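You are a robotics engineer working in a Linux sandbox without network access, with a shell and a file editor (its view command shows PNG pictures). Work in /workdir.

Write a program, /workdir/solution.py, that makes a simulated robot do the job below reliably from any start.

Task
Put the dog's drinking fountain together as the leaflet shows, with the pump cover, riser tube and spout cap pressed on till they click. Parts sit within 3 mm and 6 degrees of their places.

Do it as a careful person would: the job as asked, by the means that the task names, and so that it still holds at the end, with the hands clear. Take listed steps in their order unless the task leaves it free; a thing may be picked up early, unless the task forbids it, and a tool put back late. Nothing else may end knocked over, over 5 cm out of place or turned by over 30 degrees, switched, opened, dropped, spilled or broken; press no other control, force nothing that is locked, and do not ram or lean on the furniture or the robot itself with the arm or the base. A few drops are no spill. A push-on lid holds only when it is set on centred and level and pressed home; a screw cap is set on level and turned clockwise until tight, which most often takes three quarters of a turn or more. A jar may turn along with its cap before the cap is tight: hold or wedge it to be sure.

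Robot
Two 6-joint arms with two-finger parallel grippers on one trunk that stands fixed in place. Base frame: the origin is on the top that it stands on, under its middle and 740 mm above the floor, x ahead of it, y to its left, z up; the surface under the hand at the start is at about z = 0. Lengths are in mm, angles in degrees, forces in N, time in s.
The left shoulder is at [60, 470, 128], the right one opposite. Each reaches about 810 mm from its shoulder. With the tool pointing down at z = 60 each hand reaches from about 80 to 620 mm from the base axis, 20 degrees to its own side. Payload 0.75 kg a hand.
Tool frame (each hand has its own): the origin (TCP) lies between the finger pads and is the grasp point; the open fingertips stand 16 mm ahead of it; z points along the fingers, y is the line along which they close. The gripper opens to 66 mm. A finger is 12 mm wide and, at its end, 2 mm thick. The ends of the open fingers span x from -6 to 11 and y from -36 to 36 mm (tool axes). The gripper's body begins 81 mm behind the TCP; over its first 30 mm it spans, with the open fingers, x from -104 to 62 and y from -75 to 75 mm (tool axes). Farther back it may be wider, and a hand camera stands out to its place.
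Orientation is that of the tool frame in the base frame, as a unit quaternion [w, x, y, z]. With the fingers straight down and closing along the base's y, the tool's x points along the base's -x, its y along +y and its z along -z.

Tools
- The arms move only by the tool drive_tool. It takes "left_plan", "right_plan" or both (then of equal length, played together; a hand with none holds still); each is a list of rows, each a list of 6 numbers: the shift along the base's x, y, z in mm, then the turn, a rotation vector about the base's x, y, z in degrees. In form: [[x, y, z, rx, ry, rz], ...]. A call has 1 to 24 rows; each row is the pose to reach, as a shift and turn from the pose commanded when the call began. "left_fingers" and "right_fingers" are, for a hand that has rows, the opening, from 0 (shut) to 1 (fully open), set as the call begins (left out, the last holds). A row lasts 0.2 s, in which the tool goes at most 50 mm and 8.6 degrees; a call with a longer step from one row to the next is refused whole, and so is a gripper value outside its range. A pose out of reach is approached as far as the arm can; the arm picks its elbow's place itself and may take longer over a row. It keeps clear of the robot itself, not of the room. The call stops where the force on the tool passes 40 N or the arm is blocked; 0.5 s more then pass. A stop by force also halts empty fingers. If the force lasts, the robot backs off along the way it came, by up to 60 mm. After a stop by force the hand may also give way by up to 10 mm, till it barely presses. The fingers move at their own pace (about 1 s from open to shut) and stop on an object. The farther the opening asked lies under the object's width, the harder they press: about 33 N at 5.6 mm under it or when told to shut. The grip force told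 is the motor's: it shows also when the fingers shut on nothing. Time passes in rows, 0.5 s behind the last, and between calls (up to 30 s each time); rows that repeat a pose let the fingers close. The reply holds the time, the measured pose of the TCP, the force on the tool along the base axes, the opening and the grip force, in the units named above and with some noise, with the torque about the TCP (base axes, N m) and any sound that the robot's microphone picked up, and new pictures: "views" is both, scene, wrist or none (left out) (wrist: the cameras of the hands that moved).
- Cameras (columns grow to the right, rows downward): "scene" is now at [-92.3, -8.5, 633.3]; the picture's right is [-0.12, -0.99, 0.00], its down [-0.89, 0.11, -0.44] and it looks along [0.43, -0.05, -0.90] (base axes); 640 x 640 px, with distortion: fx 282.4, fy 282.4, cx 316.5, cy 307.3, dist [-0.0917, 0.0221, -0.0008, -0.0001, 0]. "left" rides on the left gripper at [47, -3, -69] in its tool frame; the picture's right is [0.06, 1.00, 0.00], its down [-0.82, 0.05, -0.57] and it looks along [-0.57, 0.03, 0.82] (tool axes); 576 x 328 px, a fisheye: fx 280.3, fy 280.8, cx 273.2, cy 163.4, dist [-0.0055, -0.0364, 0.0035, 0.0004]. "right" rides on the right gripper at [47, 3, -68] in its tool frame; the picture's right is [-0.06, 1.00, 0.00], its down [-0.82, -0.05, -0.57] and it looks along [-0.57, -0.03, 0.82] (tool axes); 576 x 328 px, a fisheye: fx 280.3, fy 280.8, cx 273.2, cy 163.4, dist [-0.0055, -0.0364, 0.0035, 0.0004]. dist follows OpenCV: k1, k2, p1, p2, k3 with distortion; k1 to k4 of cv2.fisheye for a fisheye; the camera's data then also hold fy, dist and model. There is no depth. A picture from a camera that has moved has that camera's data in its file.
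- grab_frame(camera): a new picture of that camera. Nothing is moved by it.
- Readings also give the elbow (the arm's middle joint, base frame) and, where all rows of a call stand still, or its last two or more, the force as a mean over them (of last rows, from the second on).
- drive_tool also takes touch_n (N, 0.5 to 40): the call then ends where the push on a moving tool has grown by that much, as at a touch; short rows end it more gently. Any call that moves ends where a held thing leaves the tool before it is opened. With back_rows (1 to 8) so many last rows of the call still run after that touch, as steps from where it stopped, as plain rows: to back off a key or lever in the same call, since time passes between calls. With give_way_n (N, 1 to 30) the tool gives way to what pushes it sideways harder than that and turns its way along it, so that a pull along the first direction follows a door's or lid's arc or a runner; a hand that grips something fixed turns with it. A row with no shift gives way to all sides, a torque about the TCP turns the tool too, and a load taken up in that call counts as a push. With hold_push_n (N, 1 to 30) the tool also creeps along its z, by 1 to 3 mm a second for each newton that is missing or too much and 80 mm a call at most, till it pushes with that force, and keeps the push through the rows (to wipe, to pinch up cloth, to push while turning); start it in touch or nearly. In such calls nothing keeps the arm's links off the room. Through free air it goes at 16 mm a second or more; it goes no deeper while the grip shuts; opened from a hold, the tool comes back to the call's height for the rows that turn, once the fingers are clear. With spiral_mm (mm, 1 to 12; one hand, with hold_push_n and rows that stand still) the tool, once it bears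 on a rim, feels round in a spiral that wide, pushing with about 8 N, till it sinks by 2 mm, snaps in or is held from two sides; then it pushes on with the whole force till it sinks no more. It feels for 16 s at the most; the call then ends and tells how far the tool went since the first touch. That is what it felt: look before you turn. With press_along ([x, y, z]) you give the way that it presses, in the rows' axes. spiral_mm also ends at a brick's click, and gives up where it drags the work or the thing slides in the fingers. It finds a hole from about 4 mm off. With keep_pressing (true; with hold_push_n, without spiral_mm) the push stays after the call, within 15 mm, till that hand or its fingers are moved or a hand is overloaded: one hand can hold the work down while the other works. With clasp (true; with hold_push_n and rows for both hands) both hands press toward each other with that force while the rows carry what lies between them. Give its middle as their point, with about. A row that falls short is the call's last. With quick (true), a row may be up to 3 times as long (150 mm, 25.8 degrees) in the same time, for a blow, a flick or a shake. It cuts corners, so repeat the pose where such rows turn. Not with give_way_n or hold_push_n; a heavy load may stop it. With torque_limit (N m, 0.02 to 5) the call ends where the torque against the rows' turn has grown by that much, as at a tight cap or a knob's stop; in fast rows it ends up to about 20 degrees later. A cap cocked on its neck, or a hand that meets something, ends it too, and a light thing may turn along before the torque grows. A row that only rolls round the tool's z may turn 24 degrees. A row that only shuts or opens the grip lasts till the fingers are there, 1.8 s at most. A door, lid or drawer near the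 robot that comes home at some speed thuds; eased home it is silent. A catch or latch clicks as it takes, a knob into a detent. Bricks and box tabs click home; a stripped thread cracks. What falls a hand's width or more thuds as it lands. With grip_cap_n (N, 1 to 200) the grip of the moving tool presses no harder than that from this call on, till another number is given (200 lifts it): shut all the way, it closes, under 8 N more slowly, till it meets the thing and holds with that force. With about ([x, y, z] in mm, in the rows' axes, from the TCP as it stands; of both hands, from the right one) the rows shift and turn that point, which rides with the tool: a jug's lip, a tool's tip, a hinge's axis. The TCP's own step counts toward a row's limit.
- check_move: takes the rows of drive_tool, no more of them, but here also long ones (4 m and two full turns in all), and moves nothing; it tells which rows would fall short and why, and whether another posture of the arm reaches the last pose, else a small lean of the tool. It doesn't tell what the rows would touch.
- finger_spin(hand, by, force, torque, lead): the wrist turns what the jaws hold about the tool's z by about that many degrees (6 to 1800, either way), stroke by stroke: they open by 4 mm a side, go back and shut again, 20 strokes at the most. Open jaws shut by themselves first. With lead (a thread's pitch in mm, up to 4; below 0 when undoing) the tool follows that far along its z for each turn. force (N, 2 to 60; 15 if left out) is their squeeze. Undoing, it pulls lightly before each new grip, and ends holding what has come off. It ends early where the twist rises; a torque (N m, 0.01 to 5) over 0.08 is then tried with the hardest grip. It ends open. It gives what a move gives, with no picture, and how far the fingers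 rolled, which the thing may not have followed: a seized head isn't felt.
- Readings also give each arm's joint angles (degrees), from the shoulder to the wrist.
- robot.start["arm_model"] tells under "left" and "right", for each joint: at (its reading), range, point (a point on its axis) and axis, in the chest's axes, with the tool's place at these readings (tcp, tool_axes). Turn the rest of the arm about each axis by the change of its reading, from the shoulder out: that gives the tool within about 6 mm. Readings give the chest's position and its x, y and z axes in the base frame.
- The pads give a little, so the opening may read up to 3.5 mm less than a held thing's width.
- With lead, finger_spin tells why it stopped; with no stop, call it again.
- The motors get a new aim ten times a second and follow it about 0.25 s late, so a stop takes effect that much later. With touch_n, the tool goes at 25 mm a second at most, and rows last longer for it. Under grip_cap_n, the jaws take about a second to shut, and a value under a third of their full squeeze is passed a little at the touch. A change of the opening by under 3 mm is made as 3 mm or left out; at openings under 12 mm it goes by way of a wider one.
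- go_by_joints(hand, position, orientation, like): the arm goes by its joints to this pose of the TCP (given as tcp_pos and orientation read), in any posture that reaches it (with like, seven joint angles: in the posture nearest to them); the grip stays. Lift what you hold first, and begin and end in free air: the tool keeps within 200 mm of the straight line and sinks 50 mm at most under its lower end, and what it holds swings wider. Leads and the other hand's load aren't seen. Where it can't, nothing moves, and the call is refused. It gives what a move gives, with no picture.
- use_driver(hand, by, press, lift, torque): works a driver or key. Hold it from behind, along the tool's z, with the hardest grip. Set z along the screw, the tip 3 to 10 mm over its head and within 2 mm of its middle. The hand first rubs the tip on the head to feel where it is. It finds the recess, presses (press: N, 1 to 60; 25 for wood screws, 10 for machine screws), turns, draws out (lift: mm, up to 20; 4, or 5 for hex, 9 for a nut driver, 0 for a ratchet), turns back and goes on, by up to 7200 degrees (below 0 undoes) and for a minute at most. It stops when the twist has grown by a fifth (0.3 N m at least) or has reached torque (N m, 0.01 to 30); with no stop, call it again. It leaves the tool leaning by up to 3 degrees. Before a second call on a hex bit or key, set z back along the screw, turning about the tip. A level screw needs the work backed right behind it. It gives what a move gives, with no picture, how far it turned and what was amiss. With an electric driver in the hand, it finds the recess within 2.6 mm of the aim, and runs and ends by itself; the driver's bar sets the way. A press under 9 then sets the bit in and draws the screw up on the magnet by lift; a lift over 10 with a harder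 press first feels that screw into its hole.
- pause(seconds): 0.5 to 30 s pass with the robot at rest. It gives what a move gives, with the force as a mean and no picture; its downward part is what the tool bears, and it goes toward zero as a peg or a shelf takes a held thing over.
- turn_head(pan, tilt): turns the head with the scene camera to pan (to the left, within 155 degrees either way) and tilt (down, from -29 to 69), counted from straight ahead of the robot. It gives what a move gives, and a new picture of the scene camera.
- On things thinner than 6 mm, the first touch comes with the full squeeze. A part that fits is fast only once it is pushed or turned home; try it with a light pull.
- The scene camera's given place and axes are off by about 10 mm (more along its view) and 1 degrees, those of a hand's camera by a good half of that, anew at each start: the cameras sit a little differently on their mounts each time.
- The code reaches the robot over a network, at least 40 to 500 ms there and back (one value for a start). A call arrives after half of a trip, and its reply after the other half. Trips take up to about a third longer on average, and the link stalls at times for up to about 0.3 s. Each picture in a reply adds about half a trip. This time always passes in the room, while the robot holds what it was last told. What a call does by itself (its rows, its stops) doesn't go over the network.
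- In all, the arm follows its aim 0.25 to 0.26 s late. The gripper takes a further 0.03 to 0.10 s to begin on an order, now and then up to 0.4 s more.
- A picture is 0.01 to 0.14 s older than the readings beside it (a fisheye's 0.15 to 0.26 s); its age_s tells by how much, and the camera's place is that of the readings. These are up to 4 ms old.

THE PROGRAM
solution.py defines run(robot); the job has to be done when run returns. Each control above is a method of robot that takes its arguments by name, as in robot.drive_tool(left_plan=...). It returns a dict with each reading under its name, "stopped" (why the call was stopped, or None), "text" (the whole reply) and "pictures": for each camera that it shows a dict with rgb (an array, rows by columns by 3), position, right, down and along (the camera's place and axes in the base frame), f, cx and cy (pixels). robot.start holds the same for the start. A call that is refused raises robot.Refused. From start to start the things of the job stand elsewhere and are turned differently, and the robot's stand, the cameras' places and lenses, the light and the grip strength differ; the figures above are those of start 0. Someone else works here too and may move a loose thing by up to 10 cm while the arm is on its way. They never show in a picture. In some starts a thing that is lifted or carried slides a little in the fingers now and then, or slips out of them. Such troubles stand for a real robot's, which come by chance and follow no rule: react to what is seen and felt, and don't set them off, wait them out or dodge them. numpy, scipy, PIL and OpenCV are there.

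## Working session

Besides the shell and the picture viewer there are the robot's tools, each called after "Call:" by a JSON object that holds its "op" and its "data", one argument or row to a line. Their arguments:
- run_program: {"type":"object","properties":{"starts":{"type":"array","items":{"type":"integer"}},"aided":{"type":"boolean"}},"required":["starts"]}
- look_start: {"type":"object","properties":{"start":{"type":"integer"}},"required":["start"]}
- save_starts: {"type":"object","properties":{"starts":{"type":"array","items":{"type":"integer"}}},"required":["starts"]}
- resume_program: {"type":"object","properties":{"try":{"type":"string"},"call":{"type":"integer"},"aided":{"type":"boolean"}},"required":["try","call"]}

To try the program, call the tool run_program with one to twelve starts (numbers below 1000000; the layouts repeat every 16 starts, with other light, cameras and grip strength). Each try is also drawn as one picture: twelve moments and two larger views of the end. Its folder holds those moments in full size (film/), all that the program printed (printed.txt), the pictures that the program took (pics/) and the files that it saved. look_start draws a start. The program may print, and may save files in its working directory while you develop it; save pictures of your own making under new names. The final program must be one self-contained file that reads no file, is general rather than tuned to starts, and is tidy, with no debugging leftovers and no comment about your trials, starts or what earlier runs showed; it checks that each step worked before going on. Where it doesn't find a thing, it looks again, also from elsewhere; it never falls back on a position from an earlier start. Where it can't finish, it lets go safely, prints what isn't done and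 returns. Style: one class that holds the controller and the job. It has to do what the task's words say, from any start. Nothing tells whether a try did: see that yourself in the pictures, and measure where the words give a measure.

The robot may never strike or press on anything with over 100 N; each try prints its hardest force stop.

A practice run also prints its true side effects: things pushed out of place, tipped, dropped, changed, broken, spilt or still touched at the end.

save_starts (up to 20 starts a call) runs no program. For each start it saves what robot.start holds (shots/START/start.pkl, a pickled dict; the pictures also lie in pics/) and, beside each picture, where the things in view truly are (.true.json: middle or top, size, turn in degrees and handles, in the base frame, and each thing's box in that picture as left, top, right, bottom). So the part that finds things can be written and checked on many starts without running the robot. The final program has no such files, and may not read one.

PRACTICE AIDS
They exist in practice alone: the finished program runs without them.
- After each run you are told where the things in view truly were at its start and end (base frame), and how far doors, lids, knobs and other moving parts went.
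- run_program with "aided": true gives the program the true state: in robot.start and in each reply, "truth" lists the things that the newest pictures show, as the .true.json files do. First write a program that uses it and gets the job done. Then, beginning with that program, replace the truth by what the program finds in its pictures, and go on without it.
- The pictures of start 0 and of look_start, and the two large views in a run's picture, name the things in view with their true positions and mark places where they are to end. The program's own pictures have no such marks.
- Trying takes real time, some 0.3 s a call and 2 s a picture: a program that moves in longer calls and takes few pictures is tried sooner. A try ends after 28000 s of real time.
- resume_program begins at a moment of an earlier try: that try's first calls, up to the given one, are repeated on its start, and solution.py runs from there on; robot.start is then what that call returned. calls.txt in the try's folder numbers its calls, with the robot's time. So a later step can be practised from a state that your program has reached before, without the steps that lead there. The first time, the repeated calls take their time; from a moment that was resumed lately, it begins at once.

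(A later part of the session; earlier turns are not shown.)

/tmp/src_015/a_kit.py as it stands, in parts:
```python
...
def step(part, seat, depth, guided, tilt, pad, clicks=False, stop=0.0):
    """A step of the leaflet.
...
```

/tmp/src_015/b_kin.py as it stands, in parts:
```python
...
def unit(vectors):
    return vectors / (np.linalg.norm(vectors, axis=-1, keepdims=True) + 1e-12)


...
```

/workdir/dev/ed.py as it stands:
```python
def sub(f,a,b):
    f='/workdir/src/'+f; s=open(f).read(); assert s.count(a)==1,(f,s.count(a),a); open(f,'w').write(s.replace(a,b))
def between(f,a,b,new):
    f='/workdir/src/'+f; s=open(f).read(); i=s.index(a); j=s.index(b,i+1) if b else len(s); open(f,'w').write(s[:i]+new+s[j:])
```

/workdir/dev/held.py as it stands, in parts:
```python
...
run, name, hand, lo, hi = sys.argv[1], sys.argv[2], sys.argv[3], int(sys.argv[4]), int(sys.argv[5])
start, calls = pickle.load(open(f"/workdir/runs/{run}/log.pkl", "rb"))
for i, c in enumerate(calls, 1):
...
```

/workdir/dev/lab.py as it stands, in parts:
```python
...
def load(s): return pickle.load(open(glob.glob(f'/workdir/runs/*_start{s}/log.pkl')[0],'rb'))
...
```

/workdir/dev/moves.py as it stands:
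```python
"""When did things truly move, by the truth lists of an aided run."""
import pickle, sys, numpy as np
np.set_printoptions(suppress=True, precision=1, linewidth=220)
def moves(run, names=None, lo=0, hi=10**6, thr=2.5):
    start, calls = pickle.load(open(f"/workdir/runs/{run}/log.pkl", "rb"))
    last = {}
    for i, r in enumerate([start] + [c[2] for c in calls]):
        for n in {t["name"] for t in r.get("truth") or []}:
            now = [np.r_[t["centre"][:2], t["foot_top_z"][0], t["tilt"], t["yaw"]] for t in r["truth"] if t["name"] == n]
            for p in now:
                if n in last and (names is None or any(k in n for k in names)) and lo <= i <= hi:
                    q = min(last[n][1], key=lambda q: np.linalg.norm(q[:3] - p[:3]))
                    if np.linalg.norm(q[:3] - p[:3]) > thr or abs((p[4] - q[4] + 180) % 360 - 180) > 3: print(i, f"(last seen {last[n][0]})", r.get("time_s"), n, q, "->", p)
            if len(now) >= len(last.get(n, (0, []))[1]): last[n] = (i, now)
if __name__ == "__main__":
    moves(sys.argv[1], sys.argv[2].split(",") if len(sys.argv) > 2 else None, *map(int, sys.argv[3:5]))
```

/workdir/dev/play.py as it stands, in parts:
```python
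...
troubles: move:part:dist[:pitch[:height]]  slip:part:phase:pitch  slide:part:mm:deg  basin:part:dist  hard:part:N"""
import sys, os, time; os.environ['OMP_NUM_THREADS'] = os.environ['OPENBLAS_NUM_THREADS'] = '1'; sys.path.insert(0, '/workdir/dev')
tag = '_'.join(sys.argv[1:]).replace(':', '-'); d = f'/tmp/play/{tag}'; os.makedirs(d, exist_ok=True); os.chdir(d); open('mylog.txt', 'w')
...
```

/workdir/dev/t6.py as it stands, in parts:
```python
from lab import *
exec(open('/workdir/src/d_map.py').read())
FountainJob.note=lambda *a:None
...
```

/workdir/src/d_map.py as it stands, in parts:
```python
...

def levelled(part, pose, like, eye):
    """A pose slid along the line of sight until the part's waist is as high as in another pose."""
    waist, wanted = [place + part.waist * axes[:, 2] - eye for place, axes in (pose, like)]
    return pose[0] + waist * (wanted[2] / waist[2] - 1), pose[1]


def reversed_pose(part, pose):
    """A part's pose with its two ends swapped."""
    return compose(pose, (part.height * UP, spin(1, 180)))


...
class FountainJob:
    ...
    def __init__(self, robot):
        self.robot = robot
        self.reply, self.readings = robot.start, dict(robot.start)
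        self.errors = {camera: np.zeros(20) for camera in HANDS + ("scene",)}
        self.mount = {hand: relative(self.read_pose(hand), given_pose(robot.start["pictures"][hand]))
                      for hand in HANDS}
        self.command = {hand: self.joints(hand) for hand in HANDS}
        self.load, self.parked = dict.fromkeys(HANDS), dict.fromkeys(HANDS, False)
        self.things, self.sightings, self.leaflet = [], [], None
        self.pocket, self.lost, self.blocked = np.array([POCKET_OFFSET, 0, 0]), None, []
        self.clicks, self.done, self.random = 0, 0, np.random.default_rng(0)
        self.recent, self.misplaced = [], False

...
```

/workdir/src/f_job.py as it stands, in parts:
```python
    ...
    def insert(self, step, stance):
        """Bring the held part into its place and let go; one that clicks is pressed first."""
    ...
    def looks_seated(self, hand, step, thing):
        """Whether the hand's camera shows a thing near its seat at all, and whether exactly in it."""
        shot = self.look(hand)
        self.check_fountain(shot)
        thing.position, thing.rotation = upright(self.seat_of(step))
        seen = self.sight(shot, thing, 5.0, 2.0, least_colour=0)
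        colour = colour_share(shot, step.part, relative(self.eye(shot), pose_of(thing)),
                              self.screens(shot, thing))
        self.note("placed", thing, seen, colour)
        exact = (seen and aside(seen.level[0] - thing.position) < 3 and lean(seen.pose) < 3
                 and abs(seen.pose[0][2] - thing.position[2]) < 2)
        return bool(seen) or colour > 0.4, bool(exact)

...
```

```bash
cd /workdir; cat > /tmp/e.py <<'EOF'
import sys; sys.path.insert(0,'/workdir/dev')
from ed import *
between('d_map.py','def levelled(','def reversed_pose','''def levelled(part, pose, like, eye):
    """A pose slid along the line of sight, unless that is flat, to bring its waist as high as another's."""
    waist, wanted = [place + part.waist * axes[:, 2] - eye for place, axes in (pose, like)]
    ray = unit(waist)
    return pose[0] + ray * (wanted[2] - waist[2]) * ray[2] / (ray[2] ** 2 + 0.04), pose[1]


''')
sub('f_job.py',"return bool(seen) or colour > 0.4, bool(exact)","return bool(seen) or (colour > 0.4 and not step.part.wide), bool(exact)")
EOF
python3 /tmp/e.py; dev/build.sh /tmp/x1.py; printf "3 1\n3 2\n" > /tmp/l1; time xargs -P2 -L1 python3 dev/play.py < /tmp/l1;  sed -n '/FLIP/,$p' /tmp/play/3_1/mylog.txt | grep -v press| cut -c1-200 | head -30
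```

```text
2007 solution.py
3_1: calls 878 wall 167 unfitted ['filter tray', 'carbon filter', 'carbon filter', 'steel lid', 'riser tube', 'spout cap'] unused []
  [431] odd grip on riser tube 6 | [839] odd grip on riser tube 4
  the riser tube is not between the fingers. | Trouble with the riser tube: the riser tube is not between the fingers. | Trouble with the riser tube: the riser tube is not between the fingers. | Trouble with the riser tube: the riser tube is not between the fingers. | Trouble with the riser tube: the riser tube is not between the fingers. | Trouble with the riser tube: the riser tube is not between the fingers. | Trouble with the riser tube: the riser tube is not between the fingers. | Trouble with the riser tube: the riser tube is not between the fingers. | Giving up: the riser tube could not be fitted. | Not fitted: riser tube, filter tray, carbon filter, carbon filter, steel lid, spout cap.
3_2: calls 914 wall 169 unfitted ['filter tray', 'carbon filter', 'carbon filter', 'steel lid', 'riser tube', 'spout cap'] unused []
  
  the riser tube is not between the fingers. | Trouble with the riser tube: the riser tube is not between the fingers. | Trouble with the riser tube: the riser tube is not between the fingers. | Trouble with the riser tube: the riser tube is not between the fingers. | Trouble with the riser tube: the riser tube is not between the fingers. | Trouble with the riser tube: the riser tube is not between the fingers. | Trouble with the riser tube: the riser tube is not between the fingers. | Trouble with the riser tube: the riser tube is not between the fingers. | Giving up: the riser tube could not be fitted. | Not fitted: riser tube, filter tray, carbon filter, carbon filter, steel lid, spout cap.
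[209] FLIP
[209] plan riser tube right tilts 55.0 -35.0 yaws 15 360 roll 0.0 cost 27.86 relay [ 525.  -368.     9.1] lean 90
[227] observe riser tube 0.95 [-2.4 -1.2 -2.8]
[231] grip [ 0.  -0.3 -1.1] 0.0
[232] MISHAP the riser tube is not between the fingers
[246] inspect [ 310.  -196.1    0. ] riser tube mid [ 318.3 -193.1   37. ] lean 180.0 head 0.0 true [ 318.7 -193.1   -0.     0. ] [((24.1), 180, 0), ((22.4), 0, 0)]
[246] plan riser tube right tilts 55.0 -35.0 yaws 15 360 roll 0.0 cost 27.87 relay [ 525.  -368.     9.1] lean 90
[251] observe riser tube 0.68 [-3.3 -1.2 -2.9]
[260] observe riser tube 0.95 [ 4.3  0.5 -2.3]
[264] grip [-0.5 -0.4 -0.7] 0.0
[265] MISHAP the riser tube is not between the fingers
[279] inspect [ 310.5 -195.9    0. ] riser tube mid [ 318.8 -193.7   37. ] lean 180.0 head 0.0 true [ 318.7 -193.1   -0.     0. ] [((24.6), 180, 0), ((22.4), 0, 0)]
[279] plan riser tube right tilts 55.0 -35.0 yaws 15 360 roll 0.0 cost 27.86 relay [ 525.  -368.     9.1] lean 90
[285] observe riser tube 0.65 [-3.8 -0.7 -2.9]
[294] observe riser tube 0.95 [ 4.6  0.6 -2.3]
[298] grip [-0.5 -0.4 -0.6] 0.0
[299] MISHAP the riser tube is not between the fingers
[313] inspect [ 310.9 -195.8    0. ] riser tube mid [ 317.6 -193.3   36.9] lean 179.9 head -120.12 true [ 318.7 -193.1   -0.     0. ] [((24.6), 180, 0), ((22.1), 0, 0)]
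[313] plan riser tube right tilts 55.0 -35.0 yaws 15 360 roll 0.0 cost 27.87 relay [ 525.  -368.     9.1] lean 90
[318] observe riser tube 0.67 [-2.7 -1.1 -2.7]
[327] observe riser tube 0.95 [ 4.2  0.4 -2.3]
[331] grip [-0.5 -0.5 -0.6] 0.0
[332] MISHAP the riser tube is not between the fingers
[346] inspect [ 310.8 -195.9    0. ] riser tube mid [ 318.8 -193.6   37. ] lean 180.0 head 0.0 true [ 318.7 -193.1   -0.     0. ] [((24.3), 180, 0), ((22.4), 0, 0)]
[346] plan riser tube right tilts 55.0 -35.0 yaws 15 360 roll 0.0 cost 27.86 relay [ 525.  -368.     9.1] lean 90
[352] observe riser tube 0.66 [-3.7 -0.6 -2.8]
[361] observe riser tube 0.95 [ 4.4  0.5 -2.4]
[365] grip [-0.5 -0.5 -0.6] 0.0
[366] MISHAP the riser tube is not between the fingers
[380] inspect [ 310.8 -195.8    0. ] riser tube mid [ 318.4 -193.1   37. ] lean 180.0 head 0.0 true [ 318.7 -193.1   -0.     0. ] [((24.1), 180, 0), ((22.0), 0, 0)]
real	2m50.617s
user	5m24.695s
sys	0m1.833s
```

```bash
cd /workdir; cat > /tmp/e.py <<'EOF'
import sys; sys.path.insert(0,'/workdir/dev')
from ed import *
between('d_map.py','def levelled(','def reversed_pose','''def levelled(part, pose, like, eye):
    """A pose slid along the line of sight, to bring the part's waist nearly as high as in another pose.

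    The flatter that line and the sharper the part's outline, the more its measured distance counts.
    """
    waist, wanted = [place + part.waist * axes[:, 2] - eye for place, axes in (pose, like)]
    ray, sharpness = unit(waist), 0.1 / (0.1 + part.rough)
    return pose[0] + ray * (wanted[2] - waist[2]) * ray[2] / (ray[2] ** 2 + sharpness ** 2), pose[1]


''')
EOF
python3 /tmp/e.py; dev/build.sh /tmp/x1.py; printf "3 1\n3 2\n" > /tmp/l1; time xargs -P2 -L1 python3 dev/play.py < /tmp/l1 | cut -c1-600;  sed -n '/FLIP/,/state/p' /tmp/play/3_1/mylog.txt | grep -v press| cut -c1-200 | head -50
```

```text
2010 solution.py
3_1: calls 1015 wall 98 unfitted [] unused []
  [232] odd grip on riser tube 9 | [639] right out of reach [  47.    5.  133. -105.   27.  128.] | [911] spout cap falls 139
  Trouble with the riser tube: the riser tube is not between the fingers. | Trouble with the riser tube: the riser tube does not click. | Trouble with the riser tube: the riser tube does not click. | Trouble with the riser tube: the right hand was stopped on its way. | Trouble with the spout cap: the spout cap slipped out of the fingers. | The fountain is put together.
3_2: calls 1067 wall 116 unfitted ['spout cap'] unused []
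  [268] odd grip on riser tube 10 | [302] odd grip on riser tube 11 | [336] odd grip on riser tube 11 | [745] right out of reach [   4.    5.  130.  104.   32. -111.] | [1011] spout cap falls 139
  tube: the riser tube is not between the fingers. | Trouble with the riser tube: the riser tube is not between the fingers. | Trouble with the riser tube: the riser tube does not click. | Trouble with the riser tube: the riser tube does not click. | Trouble with the riser tube: the right hand was stopped on its way. | Trouble with the spout cap: the spout cap slipped out of the fingers. | l(hand, raised(grip(), lift_off(part))) |     ~~~~~~~~~~~^^^^^^^^^^^^^^^^^^^^^^^^^^^^^^^^^^^^^^ |   File "/workdir/solution.py", line 1976, in _new_travel |     if len(_CALLS) > _LIMIT: raise RuntimeError("c
[209] FLIP
[209] plan riser tube right tilts 55.0 -35.0 yaws 15 360 roll 0.0 cost 27.86 relay [ 525.  -368.     9.1] lean 90
[227] observe riser tube 0.95 [-1.7 -1.  -3.5]
[231]    WORLD odd grip on riser tube 9
[232] grip [-1.2 -0.5 -1.1] 9.0
[233] MISHAP the riser tube is not between the fingers
[247] inspect [ 313.5 -195.3    0. ] riser tube mid [ 318.7 -192.9   37. ] lean 180.0 head 0.0 true [ 318.5 -192.3   -0.     0. ] [((23.8), 180, 0), ((21.7), 0, 0)]
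[247] plan riser tube right tilts 55.0 -35.0 yaws 15 360 roll 0.0 cost 27.86 relay [ 525.  -368.     9.1] lean 90
[253] observe riser tube 0.66 [-3.9 -0.6 -2.8]
[262] observe riser tube 0.96 [ 3.2  0.3 -1.5]
[266] grip [-0.8 -0.9 -0.4] 16.7
[293] inspect [ 525.4 -366.8    0. ] riser tube mid [ 488.8 -367.2    9. ] lean 88.43 head 179.93 true [ 488.1 -366.6   -0.    90. ] [((19.6), 90, 0), ((19.4), 90, -15), ((19.3), 90, 180), ((19.3), 90
[293] plan riser tube right tilts 40.0 -50.0 yaws 360 0 roll 0.0 cost 7.81 relay [ 376. -256.    0.] lean 0
[312] grip [-0.  -0.4 -0.6] 16.7
[333] plan riser tube right tilts 0.0 0.0 yaws 35 55 roll 0.0 cost 0.0 
[350] grip [-0.1  0.3  0.5] 16.7
[361] aimed [-0.2  0.1 17.3] true [-0.1  0.1 17.2  0.1] Fz 1.7 true-est [ 0.   0.  -0.1]
[371] down [-0.3  0.7  1.9] true [-0.6  0.3  1.7  0.9] Fz 8.9
[382]   !! drive_tool {'stopped': 'force'}
[383] rests [-19.8 -28.    2.8] true [-17.1 -23.5   1.5   8. ] Fz 2.1
[387] placed riser tube [-0.  -0.6  1.8] lean 0.07 sup 0.99 col 1.0 true [-0.  -0.6  1.8  0. ]
[398] tips [ 0.   0.3 -0.3] 2.0
[422] tips [-0.1  0.1  0.5] 3.5
[437] MISHAP the riser tube does not click
[452] inspect [348.8 -32.1   5.7] riser tube mid [349.3 -33.8 102. ] lean 0.0 head 0.0 true [348.8 -32.7  66.8   0. ] [((21.3), 0, 0), ((21.3), 0, 0), ((11.1), 0, 0)]
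[452] plan riser tube right tilts 0.0 0.0 yaws 55 55 roll 0.0 cost 0.0 
[472] grip [ 0.2 -0.1  0.7] 16.7
[481] aimed [-0.2  0.1 17.8] true [-0.4 -0.2 19.   0.2] Fz 3.3 true-est [-0.3 -0.3  1.2]
[486] down [-0.1  0.3  0.6] true [-0.4 -0.1  1.8  0.2] Fz 5.3
[497]   !! drive_tool {'stopped': 'force'}
[498] rests [-22.2 -33.2   0.9] true [-20.5 -30.4   1.3   5.4] Fz 1.4
[502] placed riser tube [-0.6 -0.1  1.7] lean 0.04 sup 0.99 col 1.0 true [-0.7 -0.1  1.8  0. ]
[512] tips [-0.1  0.4 -0.2] 0.3
[536] tips [-0.1  0.1  0.4] 1.8
[551] MISHAP the riser tube does not click
[566] inspect [348.8 -32.1   5.7] riser tube mid [347.2 -28.6 109. ] lean 180.0 head 0.0 true [348.1 -32.3  66.8   0. ] [((21.4), 0, 0), ((21.1), 0, 0), ((10.9), 0, 0)]
[566] plan riser tube right tilts -40.0 50.0 yaws 330 -30 roll 0.0 cost 35.59 relay [ 456.  -397.5    9.1] lean 90
[574] observe riser tube 0.95 [ 1.3 -4.  -6.4]
[582] observe riser tube 0.91 [-0.5  0.1 -5.5]
[587] grip [ 0.6  0.3 -1.6] 16.7
[589] load sup 0.81 chi 10.08  [-0.2  0.1  1.4] [0. 0.]
[594] load sup 0.8 chi 11.09  [-0.1  0.1  1.5] [-0.1  0. ]
[614] inspect [ 457.2 -397.3    0. ] riser tube mid [ 491.8 -417.2    8.9] lean 82.52 head -32.59 true [ 491.7 -416.7   -0.    90. ] [((20.3), 90, -45), ((20.0), 90, -30), ((18.6), 90, 150)]
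[614] plan riser tube right tilts -35.0 50.0 yaws -33 15 roll 0.0 cost 7.48 relay [ 424. -224.    0.] lean 0
[620] observe riser tube 0.99 [-0.1 -1.8  4.8]
[634] grip [ 1.2 -0.3 -1.3] 16.7
[638]    WORLD right out of reach [  47.    5.  133. -105.   27.  128.]
[639]   !! drive_tool {'out of reach': 'True'}
[639] MISHAP the right hand was stopped on its way
[666] plan riser tube right tilts 0.0 0.0 yaws 15 55 roll 0.0 cost 0.0 
real	1m57.774s
user	3m27.615s
sys	0m1.586s
```

Call:
{"op": "run_program", "data": {
  "starts": [51,50,52,55],
  "aided": true
}}

```text
start 51: the program ran to its end; ended at 1732 s after 1059 calls; force stops 3, the hardest at 41 N; side effects: ft spout is still touched; picture: runs/016_start51/film.png
truly, at the start (base frame, mm): fountain basin middle [349.0, -33.0, 52.0], turned -90.0 degrees; fountain pump middle [153.0, 89.0, 22.0], turned -132.0 degrees; pump impeller middle [158.0, 157.0, 16.0], turned 10.0 degrees; foam sleeve middle [435.0, 137.0, 15.0], turned -78.0 degrees; filter tray middle [469.0, 381.0, 12.0], turned -167.0 degrees; carbon filter middle [175.0, -183.0, 9.0], turned 94.0 degrees; carbon filter middle [505.0, -131.0, 9.0], turned 102.0 degrees; steel lid middle [273.0, -439.0, 10.0], turned -42.0 degrees; pump cover middle [154.0, 257.0, 16.0], turned -20.0 degrees; riser tube middle [319.0, -194.0, 37.0], turned -124.0 degrees; spout cap middle [268.0, 172.0, 13.0], turned 68.0 degrees
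truly, at the end (base frame, mm): fountain basin middle [349.0, -34.0, 52.0], turned -90.0 degrees; steel lid middle [349.0, -33.0, 110.0], turned 64.0 degrees; riser tube middle [349.0, -34.0, 102.0], turned 129.0 degrees; spout cap middle [267.0, 173.0, 37.0], turned 69.0 degrees; leaflet middle [654.0, -40.0, 133.0], turned -90.0 degrees
Trouble with the pump: the pump is not where it was.
Trouble with the riser tube: the riser tube does not click.
Trouble with the riser tube: the riser tube does not click.
e(stance, stance.pose), 25))
    ~~~~~~~~~~~^^^^^^^^^^^^^^^^^^^^^^^^^^^^^^^^^^^^^^^^^^^^^^^^^^^^^^^^^^
  File "solution.py", line 1976, in _new_travel
    if len(_CALLS) > _LIMIT: raise RuntimeError("call limit")
                             ^^^^^^^^^^^^^^^^^^^^^^^^^^^^^^^^
RuntimeError: call limit

start 50: the program ran to its end; ended at 1977 s after 1052 calls; force stops 0; side effects: none; picture: runs/016_start50/film.png
truly, at the start (base frame, mm): fountain basin middle [363.0, -105.0, 52.0], turned -93.0 degrees; fountain pump middle [149.0, -12.0, 22.0], turned 74.0 degrees; pump impeller middle [632.0, 94.0, 16.0], turned 170.0 degrees; foam sleeve middle [314.0, 61.0, 15.0], turned 19.0 degrees; filter tray middle [391.0, 248.0, 12.0], turned -90.0 degrees; carbon filter middle [356.0, -267.0, 9.0], turned 23.0 degrees; carbon filter middle [114.0, -194.0, 9.0], turned -95.0 degrees; steel lid middle [292.0, -467.0, 10.0], turned -121.0 degrees; pump cover middle [249.0, 264.0, 16.0], turned 151.0 degrees; riser tube middle [445.0, -267.0, 37.0], turned -103.0 degrees; spout cap middle [135.0, 122.0, 13.0], turned -64.0 degrees; leaflet middle [599.0, -182.0, 133.0], turned -86.0 degrees
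truly, at the end (base frame, mm): fountain basin middle [368.0, -107.0, 52.0], turned -90.0 degrees; fountain pump middle [368.0, -106.0, 29.0], turned 23.0 degrees; pump impeller middle [368.0, -106.0, 45.0], turned 102.0 degrees; foam sleeve middle [314.0, 61.0, 15.0], turned 19.0 degrees; filter tray middle [391.0, 248.0, 12.0], turned -90.0 degrees; carbon filter middle [356.0, -267.0, 9.0], turned 23.0 degrees; carbon filter middle [114.0, -194.0, 9.0], turned -95.0 degrees; steel lid middle [292.0, -467.0, 10.0], turned -121.0 degrees; pump cover middle [364.0, -148.0, 22.0], turned 127.0 degrees; riser tube middle [445.0, -267.0, 37.0], turned -103.0 degrees; spout cap middle [135.0, 122.0, 13.0], turned -64.0 degrees
Trouble with the pump: the pump slipped out of the fingers.
Trouble with the pump: the hand does not get down to the pump.
Trouble with the pump cover: the pump cover slipped out of the fingers.
Trouble with the pump cover: the pump cover is nowhere to be seen.
Trouble with the pump cover: the right hand was stopped on its way.
Trouble with the pump cover: the pump cover is nowhere to be seen.
Trouble with the pump cover: the pump cover is nowhere to be seen.
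Trouble with the pump cover: the pump cover cannot be reached.
Trouble with the pump cover: the pump cover cannot be reached.
Trouble with the pump cover: the pump cover cannot be reached.
Trouble with the pump cover: the pump cover is not where it was.
Trouble with the pump cover: the pump cover is not where it was.
py", line 1337, in look_at
    self.travel(best.hand, best.pose)
    ~~~~~~~~~~~^^^^^^^^^^^^^^^^^^^^^^
  File "solution.py", line 1976, in _new_travel
    if len(_CALLS) > _LIMIT: raise RuntimeError("call limit")
                             ^^^^^^^^^^^^^^^^^^^^^^^^^^^^^^^^
RuntimeError: call limit

start 52: the program ran to its end; ended at 1932 s after 1054 calls; force stops 0; side effects: none; picture: runs/016_start52/film.png
truly, at the start (base frame, mm): fountain basin middle [266.0, -100.0, 52.0], turned -91.0 degrees; fountain pump middle [458.0, -186.0, 22.0], turned -161.0 degrees; pump impeller middle [241.0, 226.0, 16.0], turned -178.0 degrees; foam sleeve middle [402.0, 91.0, 15.0], turned -62.0 degrees; filter tray middle [440.0, 256.0, 12.0], turned -81.0 degrees; carbon filter middle [429.0, -20.0, 9.0], turned 80.0 degrees; carbon filter middle [335.0, -275.0, 9.0], turned -119.0 degrees; steel lid middle [297.0, -472.0, 10.0], turned 98.0 degrees; pump cover middle [280.0, 59.0, 16.0], turned -53.0 degrees; riser tube middle [265.0, -315.0, 37.0], turned -103.0 degrees; spout cap middle [205.0, 150.0, 13.0], turned -165.0 degrees; leaflet middle [600.0, -138.0, 133.0], turned -90.0 degrees
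truly, at the end (base frame, mm): fountain basin middle [266.0, -100.0, 52.0], turned -91.0 degrees; fountain pump middle [266.0, -100.0, 29.0], turned -147.0 degrees; pump impeller middle [234.0, -147.0, 23.0], turned -2.0 degrees; foam sleeve middle [402.0, 91.0, 15.0], turned -62.0 degrees; filter tray middle [440.0, 256.0, 12.0], turned -81.0 degrees; carbon filter middle [429.0, -20.0, 9.0], turned 80.0 degrees; carbon filter middle [335.0, -275.0, 9.0], turned -119.0 degrees; steel lid middle [297.0, -472.0, 10.0], turned 98.0 degrees; pump cover middle [280.0, 59.0, 16.0], turned -53.0 degrees; riser tube middle [265.0, -315.0, 37.0], turned -103.0 degrees; spout cap middle [205.0, 150.0, 13.0], turned -165.0 degrees; leaflet middle [600.0, -138.0, 133.0], turned -90.0 degrees
Trouble with the impeller: the impeller slipped out of the fingers.
Trouble with the impeller: the impeller is nowhere to be seen.
Trouble with the impeller: the impeller is nowhere to be seen.
Trouble with the impeller: the impeller is nowhere to be seen.
Trouble with the impeller: the impeller is nowhere to be seen.
Trouble with the impeller: the impeller is nowhere to be seen.
Trouble with the impeller: the impeller is nowhere to be seen.
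Trouble with the impeller: the impeller is nowhere to be seen.
Trouble with the impeller: the impeller is nowhere to be seen.
Trouble with the impeller: the impeller is nowhere to be seen.
Trouble with the impeller: the impeller is nowhere to be seen.
Trouble with the impeller: the impeller is nowhere to be seen.
n survey
    self.travel(hand, station(hand, *numbers))
    ~~~~~~~~~~~^^^^^^^^^^^^^^^^^^^^^^^^^^^^^^^
  File "solution.py", line 1976, in _new_travel
    if len(_CALLS) > _LIMIT: raise RuntimeError("call limit")
                             ^^^^^^^^^^^^^^^^^^^^^^^^^^^^^^^^
RuntimeError: call limit

start 55: the program ran to its end; ended at 843 s after 540 calls; force stops 0; side effects: none; picture: runs/016_start55/film.png
truly, at the start (base frame, mm): fountain basin middle [290.0, -70.0, 52.0], turned -86.0 degrees; fountain pump middle [446.0, 30.0, 22.0], turned 83.0 degrees; pump impeller middle [135.0, 265.0, 16.0], turned 105.0 degrees; foam sleeve middle [455.0, -58.0, 15.0], turned -172.0 degrees; filter tray middle [340.0, 231.0, 12.0], turned 77.0 degrees; carbon filter middle [54.0, -163.0, 9.0], turned -23.0 degrees; carbon filter middle [242.0, -245.0, 9.0], turned -9.0 degrees; steel lid middle [302.0, -480.0, 10.0], turned -76.0 degrees; pump cover middle [175.0, 163.0, 16.0], turned 119.0 degrees; riser tube middle [365.0, -278.0, 37.0], turned -53.0 degrees; spout cap middle [75.0, 175.0, 13.0], turned 7.0 degrees; leaflet middle [605.0, -45.0, 133.0], turned -91.0 degrees
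truly, at the end (base frame, mm): fountain basin middle [290.0, -70.0, 52.0], turned -86.0 degrees; foam sleeve middle [291.0, -70.0, 31.0], turned 94.0 degrees; filter tray middle [208.0, 129.0, 12.0], turned 46.0 degrees; carbon filter middle [54.0, -163.0, 9.0], turned -23.0 degrees; carbon filter middle [242.0, -245.0, 9.0], turned -9.0 degrees; steel lid middle [302.0, -480.0, 10.0], turned -76.0 degrees; pump cover middle [290.0, -70.0, 63.0], turned 117.0 degrees; riser tube middle [290.0, -70.0, 102.0], turned -23.0 degrees; spout cap middle [75.0, 175.0, 13.0], turned 7.0 degrees
Trouble with the pump cover: the pump cover slipped out of the fingers.
Trouble with the filter tray: the filter tray slipped out of the fingers.
Trouble with the carbon filter: no free pocket is to be seen in the tray.
Trouble with the carbon filter: no free pocket is to be seen in the tray.
Trouble with the carbon filter: no free pocket is to be seen in the tray.
Trouble with the carbon filter: no free pocket is to be seen in the tray.
Trouble with the carbon filter: no free pocket is to be seen in the tray.
Trouble with the carbon filter: no free pocket is to be seen in the tray.
Trouble with the carbon filter: no free pocket is to be seen in the tray.
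Trouble with the carbon filter: no free pocket is to be seen in the tray.
Trouble with the carbon filter: no free pocket is to be seen in the tray.
Trouble with the carbon filter: no free pocket is to be seen in the tray.
Trouble with the carbon filter: no free pocket is to be seen in the tray.
Trouble with the carbon filter: no free pocket is to be seen in the tray.
Trouble with the carbon filter: no free pocket is to be seen in the tray.
Trouble with the carbon filter: no free pocket is to be seen in the tray.
Trouble with the carbon filter: no free pocket is to be seen in the tray.
Trouble with the carbon filter: no free pocket is to be seen in the tray.
Trouble with the carbon filter: no free pocket is to be seen in the tray.
Trouble with the carbon filter: no free pocket is to be seen in the tray.
Trouble with the carbon filter: no free pocket is to be seen in the tray.
Trouble with the carbon filter: no free pocket is to be seen in the tray.
Giving up: the carbon filter could not be fitted.
Not fitted: carbon filter, carbon filter, steel lid, spout cap.
```

```bash
cd /workdir; grep -v -E "press|route|aimed|rests" runs/016_start51/mylog.txt | cut -c1-210 | sed -n '1,14p;/FLIP/,/state .* filter tray/p'; python3 dev/moves.py 016_start51 "fountain pump" 0 50 | head -5
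```

```text
[29] state 29 pump
[29] plan pump right tilts 0.0 0.0 yaws 80 55 roll 0.0 cost 0.0 
[36] observe pump UNSEEN
[36] MISHAP the pump is not where it was
[51] inspect [152.7  92.3   0. ] pump NONE true [207.2 126.3  -0.    0. ] []
[65] inspect [208. 128.   0.] pump mid [208.1 129.6  22. ] lean 0.0 head 0.0 true [207.2 126.3  -0.    0. ] [((17.5), 0, 0), ((11.4), 180, 0), ((6.0), 90, -120)]
[65] plan pump left tilts 0.0 0.0 yaws 310 280 roll 0.0 cost 0.1 relay [152.  32.   0.] lean 0
[76] grip [-1.9 -0.8 -1. ] 39.1
[90] plan pump right tilts 0.0 0.0 yaws 80 55 roll 0.0 cost 0.0 
[106] grip [-0.3 -0.1  0.6] 38.9
[124] down [-0.6  0.4  0. ] true [0.  0.  0.3 0. ] Fz 6.6
[128] placed pump [-1.2 -0.6  0.8] lean 0.54 sup 0.77 col 0.9 true [0.  0.  0.3 0. ]
[128] state 128 impeller
[128] plan impeller left tilts 0.0 0.0 yaws 290 280 roll 0.0 cost 0.0 relay [136.  64.   0.] lean 0
[299] FLIP
[299] plan riser tube right tilts 50.0 -40.0 yaws 75 60 roll 0.0 cost 27.85 relay [  58.5 -176.     9.1] lean 90
[320] grip [-1.4  0.1 -0.5] 16.6
[322] load sup 0.89 chi 7.44  [-0.5  0.4  0.4] [ 0.8 -0.1]
[327] load sup 0.81 chi 10.07  [-0.6  0.3  0.5] [ 1.1 -0.1]
[348] inspect [  57.5 -179.2    0. ] riser tube mid [  34.9 -207.8    9.8] lean 88.27 head -120.07 true [  37.4 -210.7   -3.    90. ] [((16.8), 90, 60), ((16.7), 90, -120)]
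[348] plan riser tube right tilts 40.0 -50.0 yaws 60 80 roll 0.0 cost 7.81 relay [  40. -256.    0.] lean 0
[353] observe riser tube 1.0 [-2.4 -2.5  1.5]
[365] grip [-0.5  0.2 -0.8] 16.6
[382] plan riser tube right tilts 0.0 0.0 yaws 95 55 roll 0.0 cost 0.0 
[399] grip [-0.6  0.3 -0.9] 16.6
[414] down [ 1.   0.8 12.9] true [  1.   0.  12. 179.] Fz 11.1
[418] down [-0.4 -0.4  0.5] true [  0.   0.   0. 179.] Fz 1.4
[428] placed riser tube [-0.9 -1.5  3.2] lean 0.25 sup 0.89 col 0.67 true [  0.  -1.   0. 180.]
[442] tips [-0.7 -0.2  1.2] 10.2
[451]   !! drive_tool {'stopped': 'stopped in row 2 (right hand): the force on the tool passed its limit at 41 N (the readings are from after the', 'stopped in row 2 (right hand)': 'the force on the tool passed
[466] tips [-0.2  0.5  1.3] 8.8
[479] MISHAP the riser tube does not click
[492] inspect [349.4 -31.7   5.7] riser tube NONE true [349.5 -31.7  65.  180. ] []
[502] inspect [349.5 -31.7   5.7] riser tube NONE true [349.5 -31.7  65.  180. ] []
[517] inspect [508. -84.   0.] riser tube NONE true [349.5 -31.7  65.  180. ] []
[525] inspect [540. -48.   0.] riser tube NONE true [349.5 -31.7  65.  180. ] []
[532] inspect [668. 176.   0.] riser tube NONE true [349.5 -31.7  65.  180. ] []
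[583] inspect [ 628. -260.    0.] riser tube NONE true [349.5 -31.7  65.  180. ] []
[587] inspect [ 664. -260.    0.] riser tube NONE true [349.5 -31.7  65.  180. ] []
[599] inspect [-20. 576.   0.] riser tube NONE true [349.5 -31.7  65.  180. ] []
[612] inspect [349.5 -31.7   5.7] riser tube mid [346.6 -33.8 109. ] lean 0.0 head 0.0 true [349.5 -31.7  65.  180. ] [((22.2), 0, 0), ((21.7), 0, 0), ((10.3), 0, 0), ((3.7), 180, 0)]
[612] plan riser tube right tilts 0.0 0.0 yaws 55 55 roll 0.0 cost 0.0 
[617] observe riser tube 0.88 [ 1.9  0.6 -2.9]
[626] observe riser tube 0.91 [ 0.3  0.3 -4.1]
[629] grip [-0.4  0.   0.9] 16.6
[644] down [ 0.6  0.8 18.5] true [  1.   2.  14. 179.] Fz 11.5
[646] down [ 0.6  0.8 18.4] true [  1.   1.  14. 179.] Fz 10.8
[648] down [ 1.5  2.2 17.9] true [  2.   2.  14. 179.] Fz 16.8
[651] load sup 0.83 chi 16.71  [-1.9  0.  -2. ] [0.4 0. ]
[663] down [-0.6 -0.9  2.6] true [  1.   0.   0. 178.] Fz 10.0
[673] placed riser tube [-0.9 -1.3  3.5] lean 0.22 sup 0.87 col 0.69 true [  0.  -1.   0. 180.]
[687] tips [0.7 0.2 1.4] 7.8
[696]   !! drive_tool {'stopped': 'stopped in row 2 (right hand): the force on the tool passed its limit at 40 N (the readings are from after the', 'stopped in row 2 (right hand)': 'the force on the tool passed
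[717] tips [-0.   0.4  1.7] 7.8
[723]   !! drive_tool {'stopped': 'stopped in row 2 (right hand): the force on the tool passed its limit at 40 N (the readings are from after the', 'stopped in row 2 (right hand)': 'the force on the tool passed
[726] MISHAP the riser tube does not click
[739] inspect [349.4 -31.7   5.7] riser tube mid [350.3 -33.4 102. ] lean 180.0 head 0.0 true [350.3 -32.7  65.  180. ] [((22.4), 0, 0), ((19.1), 0, 0), ((11.7), 0, 0)]
[739] plan riser tube right tilts -40.0 50.0 yaws 335 60 roll 0.0 cost 40.18 relay [  21.5 -240.     9.1] lean 90
[756] grip [ 1.3  0.8 -3.8] 16.9
[784] inspect [  22.6 -243.7    0. ] riser tube mid [  40.9 -207.5   10.1] lean 85.9 head 59.25 true [  43.3 -210.7   -3.    90. ] [((16.9), 90, 60), ((15.3), 90, -120)]
[784] plan riser tube right tilts -40.0 45.0 yaws 59 30 roll 0.0 cost 7.39 relay [ 472. -368.    0.] lean 0
[799] grip [ 0.4  1.  -3.9] 16.8
[801] load sup 0.76 chi 6.05  [0. 0. 0.] [0.9 0. ]
[821] plan riser tube right tilts 0.0 0.0 yaws 15 55 roll 0.0 cost 0.0 
[834] grip [-0.7 -0.6 -0.1] 16.3
[856] down [0.9 0.4 0.6] true [1. 1. 1. 1.] Fz 12.6
[861]   !! drive_tool {'heard': 'snap'}
[866] placed riser tube [-0.1 -1.1  2.8] lean 0.53 sup 0.91 col 0.72 true [ 1. -1.  0.  0.]
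[866] state 866 filter tray
34 (last seen 33) 87.4 fountain pump [ 153.   89.    0.    0. -132.] -> [ 207.  125.    0.    0. -138.]
```

```bash
cd /workdir; echo 55; grep -v -E "press|route|aimed|rests" runs/016_start55/mylog.txt | cut -c1-230 | sed -n '/DROP pump cover/,+5p;/DROP filter/,+14p'; echo 52;  grep -v -E "press|route|aimed|rests" runs/016_start52/mylog.txt | cut -c1-200 | sed -n '/DROP/,+8p'; echo 50;  grep -v -E "press|route|aimed|rests" runs/016_start50/mylog.txt | cut -c1-230 | sed -n '/DROP/,$p' | head -60
```

```text
55
[173] DROP pump cover [-112.3  234.5  141.4]
[174]   !! drive_tool {'heard': 'thud'}
[175] MISHAP the pump cover slipped out of the fingers
[193] inspect [172.4 160.1   0. ] pump cover mid [173.9 158.   16. ] lean 0.0 head 0.0 true [172.1 157.5   0.    0. ] [((20.4), 0, 0), ((13.3), 135, -75), ((10.7), 135, -30), ((8.9), 135, 180), ((8.7), 135, -150)]
[193] plan pump cover left tilts 10.0 10.0 yaws 290 290 roll 0.0 cost 1.67 
[208] grip [-1.4 -0.1 -0.5] 38.8
[340] DROP filter tray [-14.7  37.3 162.9]
[342] MISHAP the filter tray slipped out of the fingers
[357] inspect [269.1 -35.7   5.7] filter tray mid [285.5 -74.4  87. ] lean 0.0 head 0.0 true [203.  125.6  -0.    0. ] [((2.6), 0, 0)]
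[360] placed filter tray [ 0.6  0.3 -4.1] lean 0.95 sup 0.6 col 0.0 true [-82. 199. -75.   0.]
[380] tips [ 0.1  0.1 -0.2] 3.0
[383] placed filter tray [-1.9 -3.  -8.3] lean 2.86 sup 0.81 col 0.0 true [-82. 199. -75.   0.]
[383] state 383 carbon filter
[386] observe filter tray 0.87 [ 0.1 -0.5 -7.7]
[386] pocket 348.75 20.51 4.53 1.02
[386] MISHAP no free pocket is to be seen in the tray
[394] pocket 338.5 25.55 2.18 1.27
[394] MISHAP no free pocket is to be seen in the tray
[402] pocket 62.75 16.9 1.05 0.6
[402] MISHAP no free pocket is to be seen in the tray
[410] pocket 49.75 28.49 0.6 0.88
52
[115] DROP impeller [-13.  -28.4 121.6]
[117] MISHAP the impeller slipped out of the fingers
[131] inspect [ 252.1 -126.1    5.7] impeller NONE true [ 233.1 -145.7    7.   180. ] []
[141] inspect [265.1 -98.7   5.7] impeller NONE true [ 233.1 -145.7    7.   180. ] []
[198] inspect [265.1 -98.7   5.7] impeller NONE true [ 233.1 -145.7    7.   180. ] []
[198] MISHAP the impeller is nowhere to be seen
[211] inspect [ 252.1 -126.1    5.7] impeller NONE true [ 233.1 -145.8    7.   180. ] []
[220] inspect [265.1 -98.8   5.7] impeller NONE true [ 233.1 -145.8    7.   180. ] []
[277] inspect [265.1 -98.8   5.7] impeller NONE true [ 233.1 -145.8    7.   180. ] []
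50
[46] DROP pump [-26.5 -32.2 123.3]
[47]   !! drive_tool {'heard': 'thud'}
[48] MISHAP the pump slipped out of the fingers
[62] inspect [ 340.9 -136.9    5.7] pump mid [ 330.8 -158.9   26.1] lean 91.29 head -132.32 true [ 331.7 -157.4   -0.    90. ] [((8.7), 90, -135), ((8.6), 90, -120)]
[62] plan pump right tilts -25.0 -25.0 yaws 48 360 roll 0.0 cost 42.5 relay [ 237. -288.   20.] lean 90
[75] MISHAP the hand does not get down to the pump
[80] plan pump right tilts -25.0 -25.0 yaws 48 90 roll 0.0 cost 50.57 relay [ 200. -251.   20.] lean 90
[95] grip [ 3.1  0.6 -5.5] 39.3
[97] load sup 0.76 chi 8.84  [ 0.4 -0.3 -1.4] [0.6 0.3]
[101] load sup 0.8 chi 1.7 SLID [-1.4 -0.2 -1.7] [4.1 0.2]
[119] inspect [ 199.9 -253.7    0. ] pump mid [ 199.5 -275.5   19.9] lean 89.66 head -89.99 true [ 194.7 -273.5   -6.    90. ] [((16.8), 90, -90), ((16.4), 90, -105), ((16.0), 90, -75)]
[119] plan pump right tilts 45.0 -45.0 yaws 90 70 roll 0.0 cost 8.6 relay [120. -96.   0.] lean 0
[134] grip [-2.6 -1.3 -2.1] 39.3
[150] plan pump right tilts 0.0 0.0 yaws 80 50 roll 0.0 cost 0.0 
[164] grip [0.3 0.  0.4] 38.9
[170] observe basin 0.8 [ 4.6 -1.9 -0.8]
[182] down [0.2 0.5 0.7] true [0.  0.  0.3 0. ] Fz 7.3
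[186] placed pump [0.2 0.4 0.4] lean 0.18 sup 0.79 col 0.88 true [0.  0.  0.3 0. ]
[186] state 186 impeller
[186] plan impeller left tilts 40.0 40.0 yaws 320 280 roll 0.0 cost 6.68 relay [168. -80.   0.] lean 0
[201] grip [-6.  -0.1 -4.3] 22.5
[222] plan impeller right tilts 0.0 0.0 yaws 75 50 roll 0.0 cost 0.0 
[239] grip [ 0.1  1.2 -1.6] 22.4
[260] down [-0.3  0.2  3.2] true [0.  1.  3.3 0. ] Fz 15.5
[264] placed impeller [-2.6 -0.5  5.3] lean 3.65 sup 0.75 col 0.92 true [0.  1.  0.3 0. ]
[276] tips [-0.7 -0.4  1.3] 9.4
[279] placed impeller [2.6 1.6 6.4] lean 11.58 sup 0.8 col 0.98 true [0.  1.  0.3 0. ]
[279] state 279 pump cover
[279] plan pump cover left tilts 0.0 0.0 yaws 330 290 roll 0.0 cost 0.06 relay [200.  64.   0.] lean 0
[296] grip [ 0.  -0.9  0.5] 38.7
[313] plan pump cover right tilts 0.0 0.0 yaws 75 50 roll 0.0 cost 0.0 
[333] grip [ 0.1  0.6 -0.8] 38.7
[338] DROP pump cover [-17.3 -19.9 125.7]
[340] MISHAP the pump cover slipped out of the fingers
[354] inspect [ 355.2 -126.8    5.7] pump cover NONE true [ 368.7 -147.5   -9.   137. ] []
[364] inspect [ 372.7 -106.5    5.7] pump cover NONE true [ 368.7 -147.5   -9.   137. ] []
[380] inspect [ 32. 600.   0.] pump cover NONE true [ 368.7 -147.5   -9.   137. ] []
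[393] inspect [  76. -588.    0.] pump cover NONE true [ 368.7 -147.5   -9.   137. ] []
[405] inspect [640. 604.   0.] pump cover NONE true [ 368.7 -147.5   -9.   137. ] []
[457] inspect [144. 592.   0.] pump cover NONE true [ 368.7 -147.5   -9.   137. ] []
[469] inspect [ 372.7 -106.5    5.7] pump cover NONE true [ 368.7 -147.5   -9.   137. ] []
[469] MISHAP the pump cover is nowhere to be seen
[482] inspect [ 355.2 -126.8    5.7] pump cover NONE true [ 368.7 -147.5   -9.   137. ] []
[492] inspect [ 372.7 -106.5    5.7] pump cover NONE true [ 368.7 -147.5   -9.   137. ] []
[504] inspect [640. 608.   0.] pump cover NONE true [ 368.7 -147.5   -9.   137. ] []
[510]   !! drive_tool {'right hand out of reach, approached as far as the arm can': "row 2 (row 2: the arm would meet the robot's body; short by 4.0 mm and 0.0 degrees)"}
[510] MISHAP the right hand was stopped on its way
[524] inspect [ 355.2 -126.8    5.7] pump cover NONE true [ 368.7 -147.5   -9.   137. ] []
[534] inspect [ 372.7 -106.5    5.7] pump cover NONE true [ 368.7 -147.5   -9.   137. ] []
[547] inspect [640. 604.   0.] pump cover NONE true [ 368.7 -147.5   -9.   137. ] []
[562] inspect [  76. -588.    0.] pump cover NONE true [ 368.7 -147.5   -9.   137. ] []
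[575] inspect [ 28. 600.   0.] pump cover NONE true [ 368.7 -147.5   -9.   137. ] []
[628] inspect [144. 588.   0.] pump cover NONE true [ 368.7 -147.5   -9.   137. ] []
[641] inspect [ 372.7 -106.5    5.7] pump cover NONE true [ 368.7 -147.5   -9.   137. ] []
[641] MISHAP the pump cover is nowhere to be seen
[654] inspect [ 355.2 -126.8    5.7] pump cover NONE true [ 368.7 -147.5   -9.   137. ] []
[664] inspect [ 372.7 -106.5    5.7] pump cover NONE true [ 368.7 -147.5   -9.   137. ] []
[682] inspect [  76. -588.    0.] pump cover NONE true [ 368.7 -147.5   -9.   137. ] []
[693] inspect [644. 608.   0.] pump cover NONE true [ 368.7 -147.5   -9.   137. ] []
[703] inspect [ 32. 600.   0.] pump cover NONE true [ 368.7 -147.5   -9.   137. ] []
```

```bash
cd /workdir; cat > dev/show.py <<'EOF'
"""show.py out run:lo:hi ...: the wrist pictures of these calls, side by side."""
import pickle, sys, numpy as np, cv2
ims=[]
for a in sys.argv[2:]:
    run,lo,hi=a.split(':'); start,calls=pickle.load(open(f"/workdir/runs/{run}/log.pkl","rb"))
    for n in range(int(lo),int(hi)+1):
        for k,p in (calls[n-1][2].get("pictures") or {}).items():
            if k!="scene":
                im=np.ascontiguousarray(p["rgb"][:,48:528,::-1]); cv2.putText(im,f"{run[-2:]} {n} {k}",(5,18),0,.55,(0,255,255),1); ims.append(im)
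while len(ims)%3: ims.append(np.zeros_like(ims[0]))
cv2.imwrite(sys.argv[1],np.vstack([np.hstack(ims[i:i+3]) for i in range(0,len(ims),3)]))
EOF
python3 dev/show.py /tmp/s.png 016_start52:124:141 016_start50:347:364 016_start51:486:502
```

```text
(no output)
```

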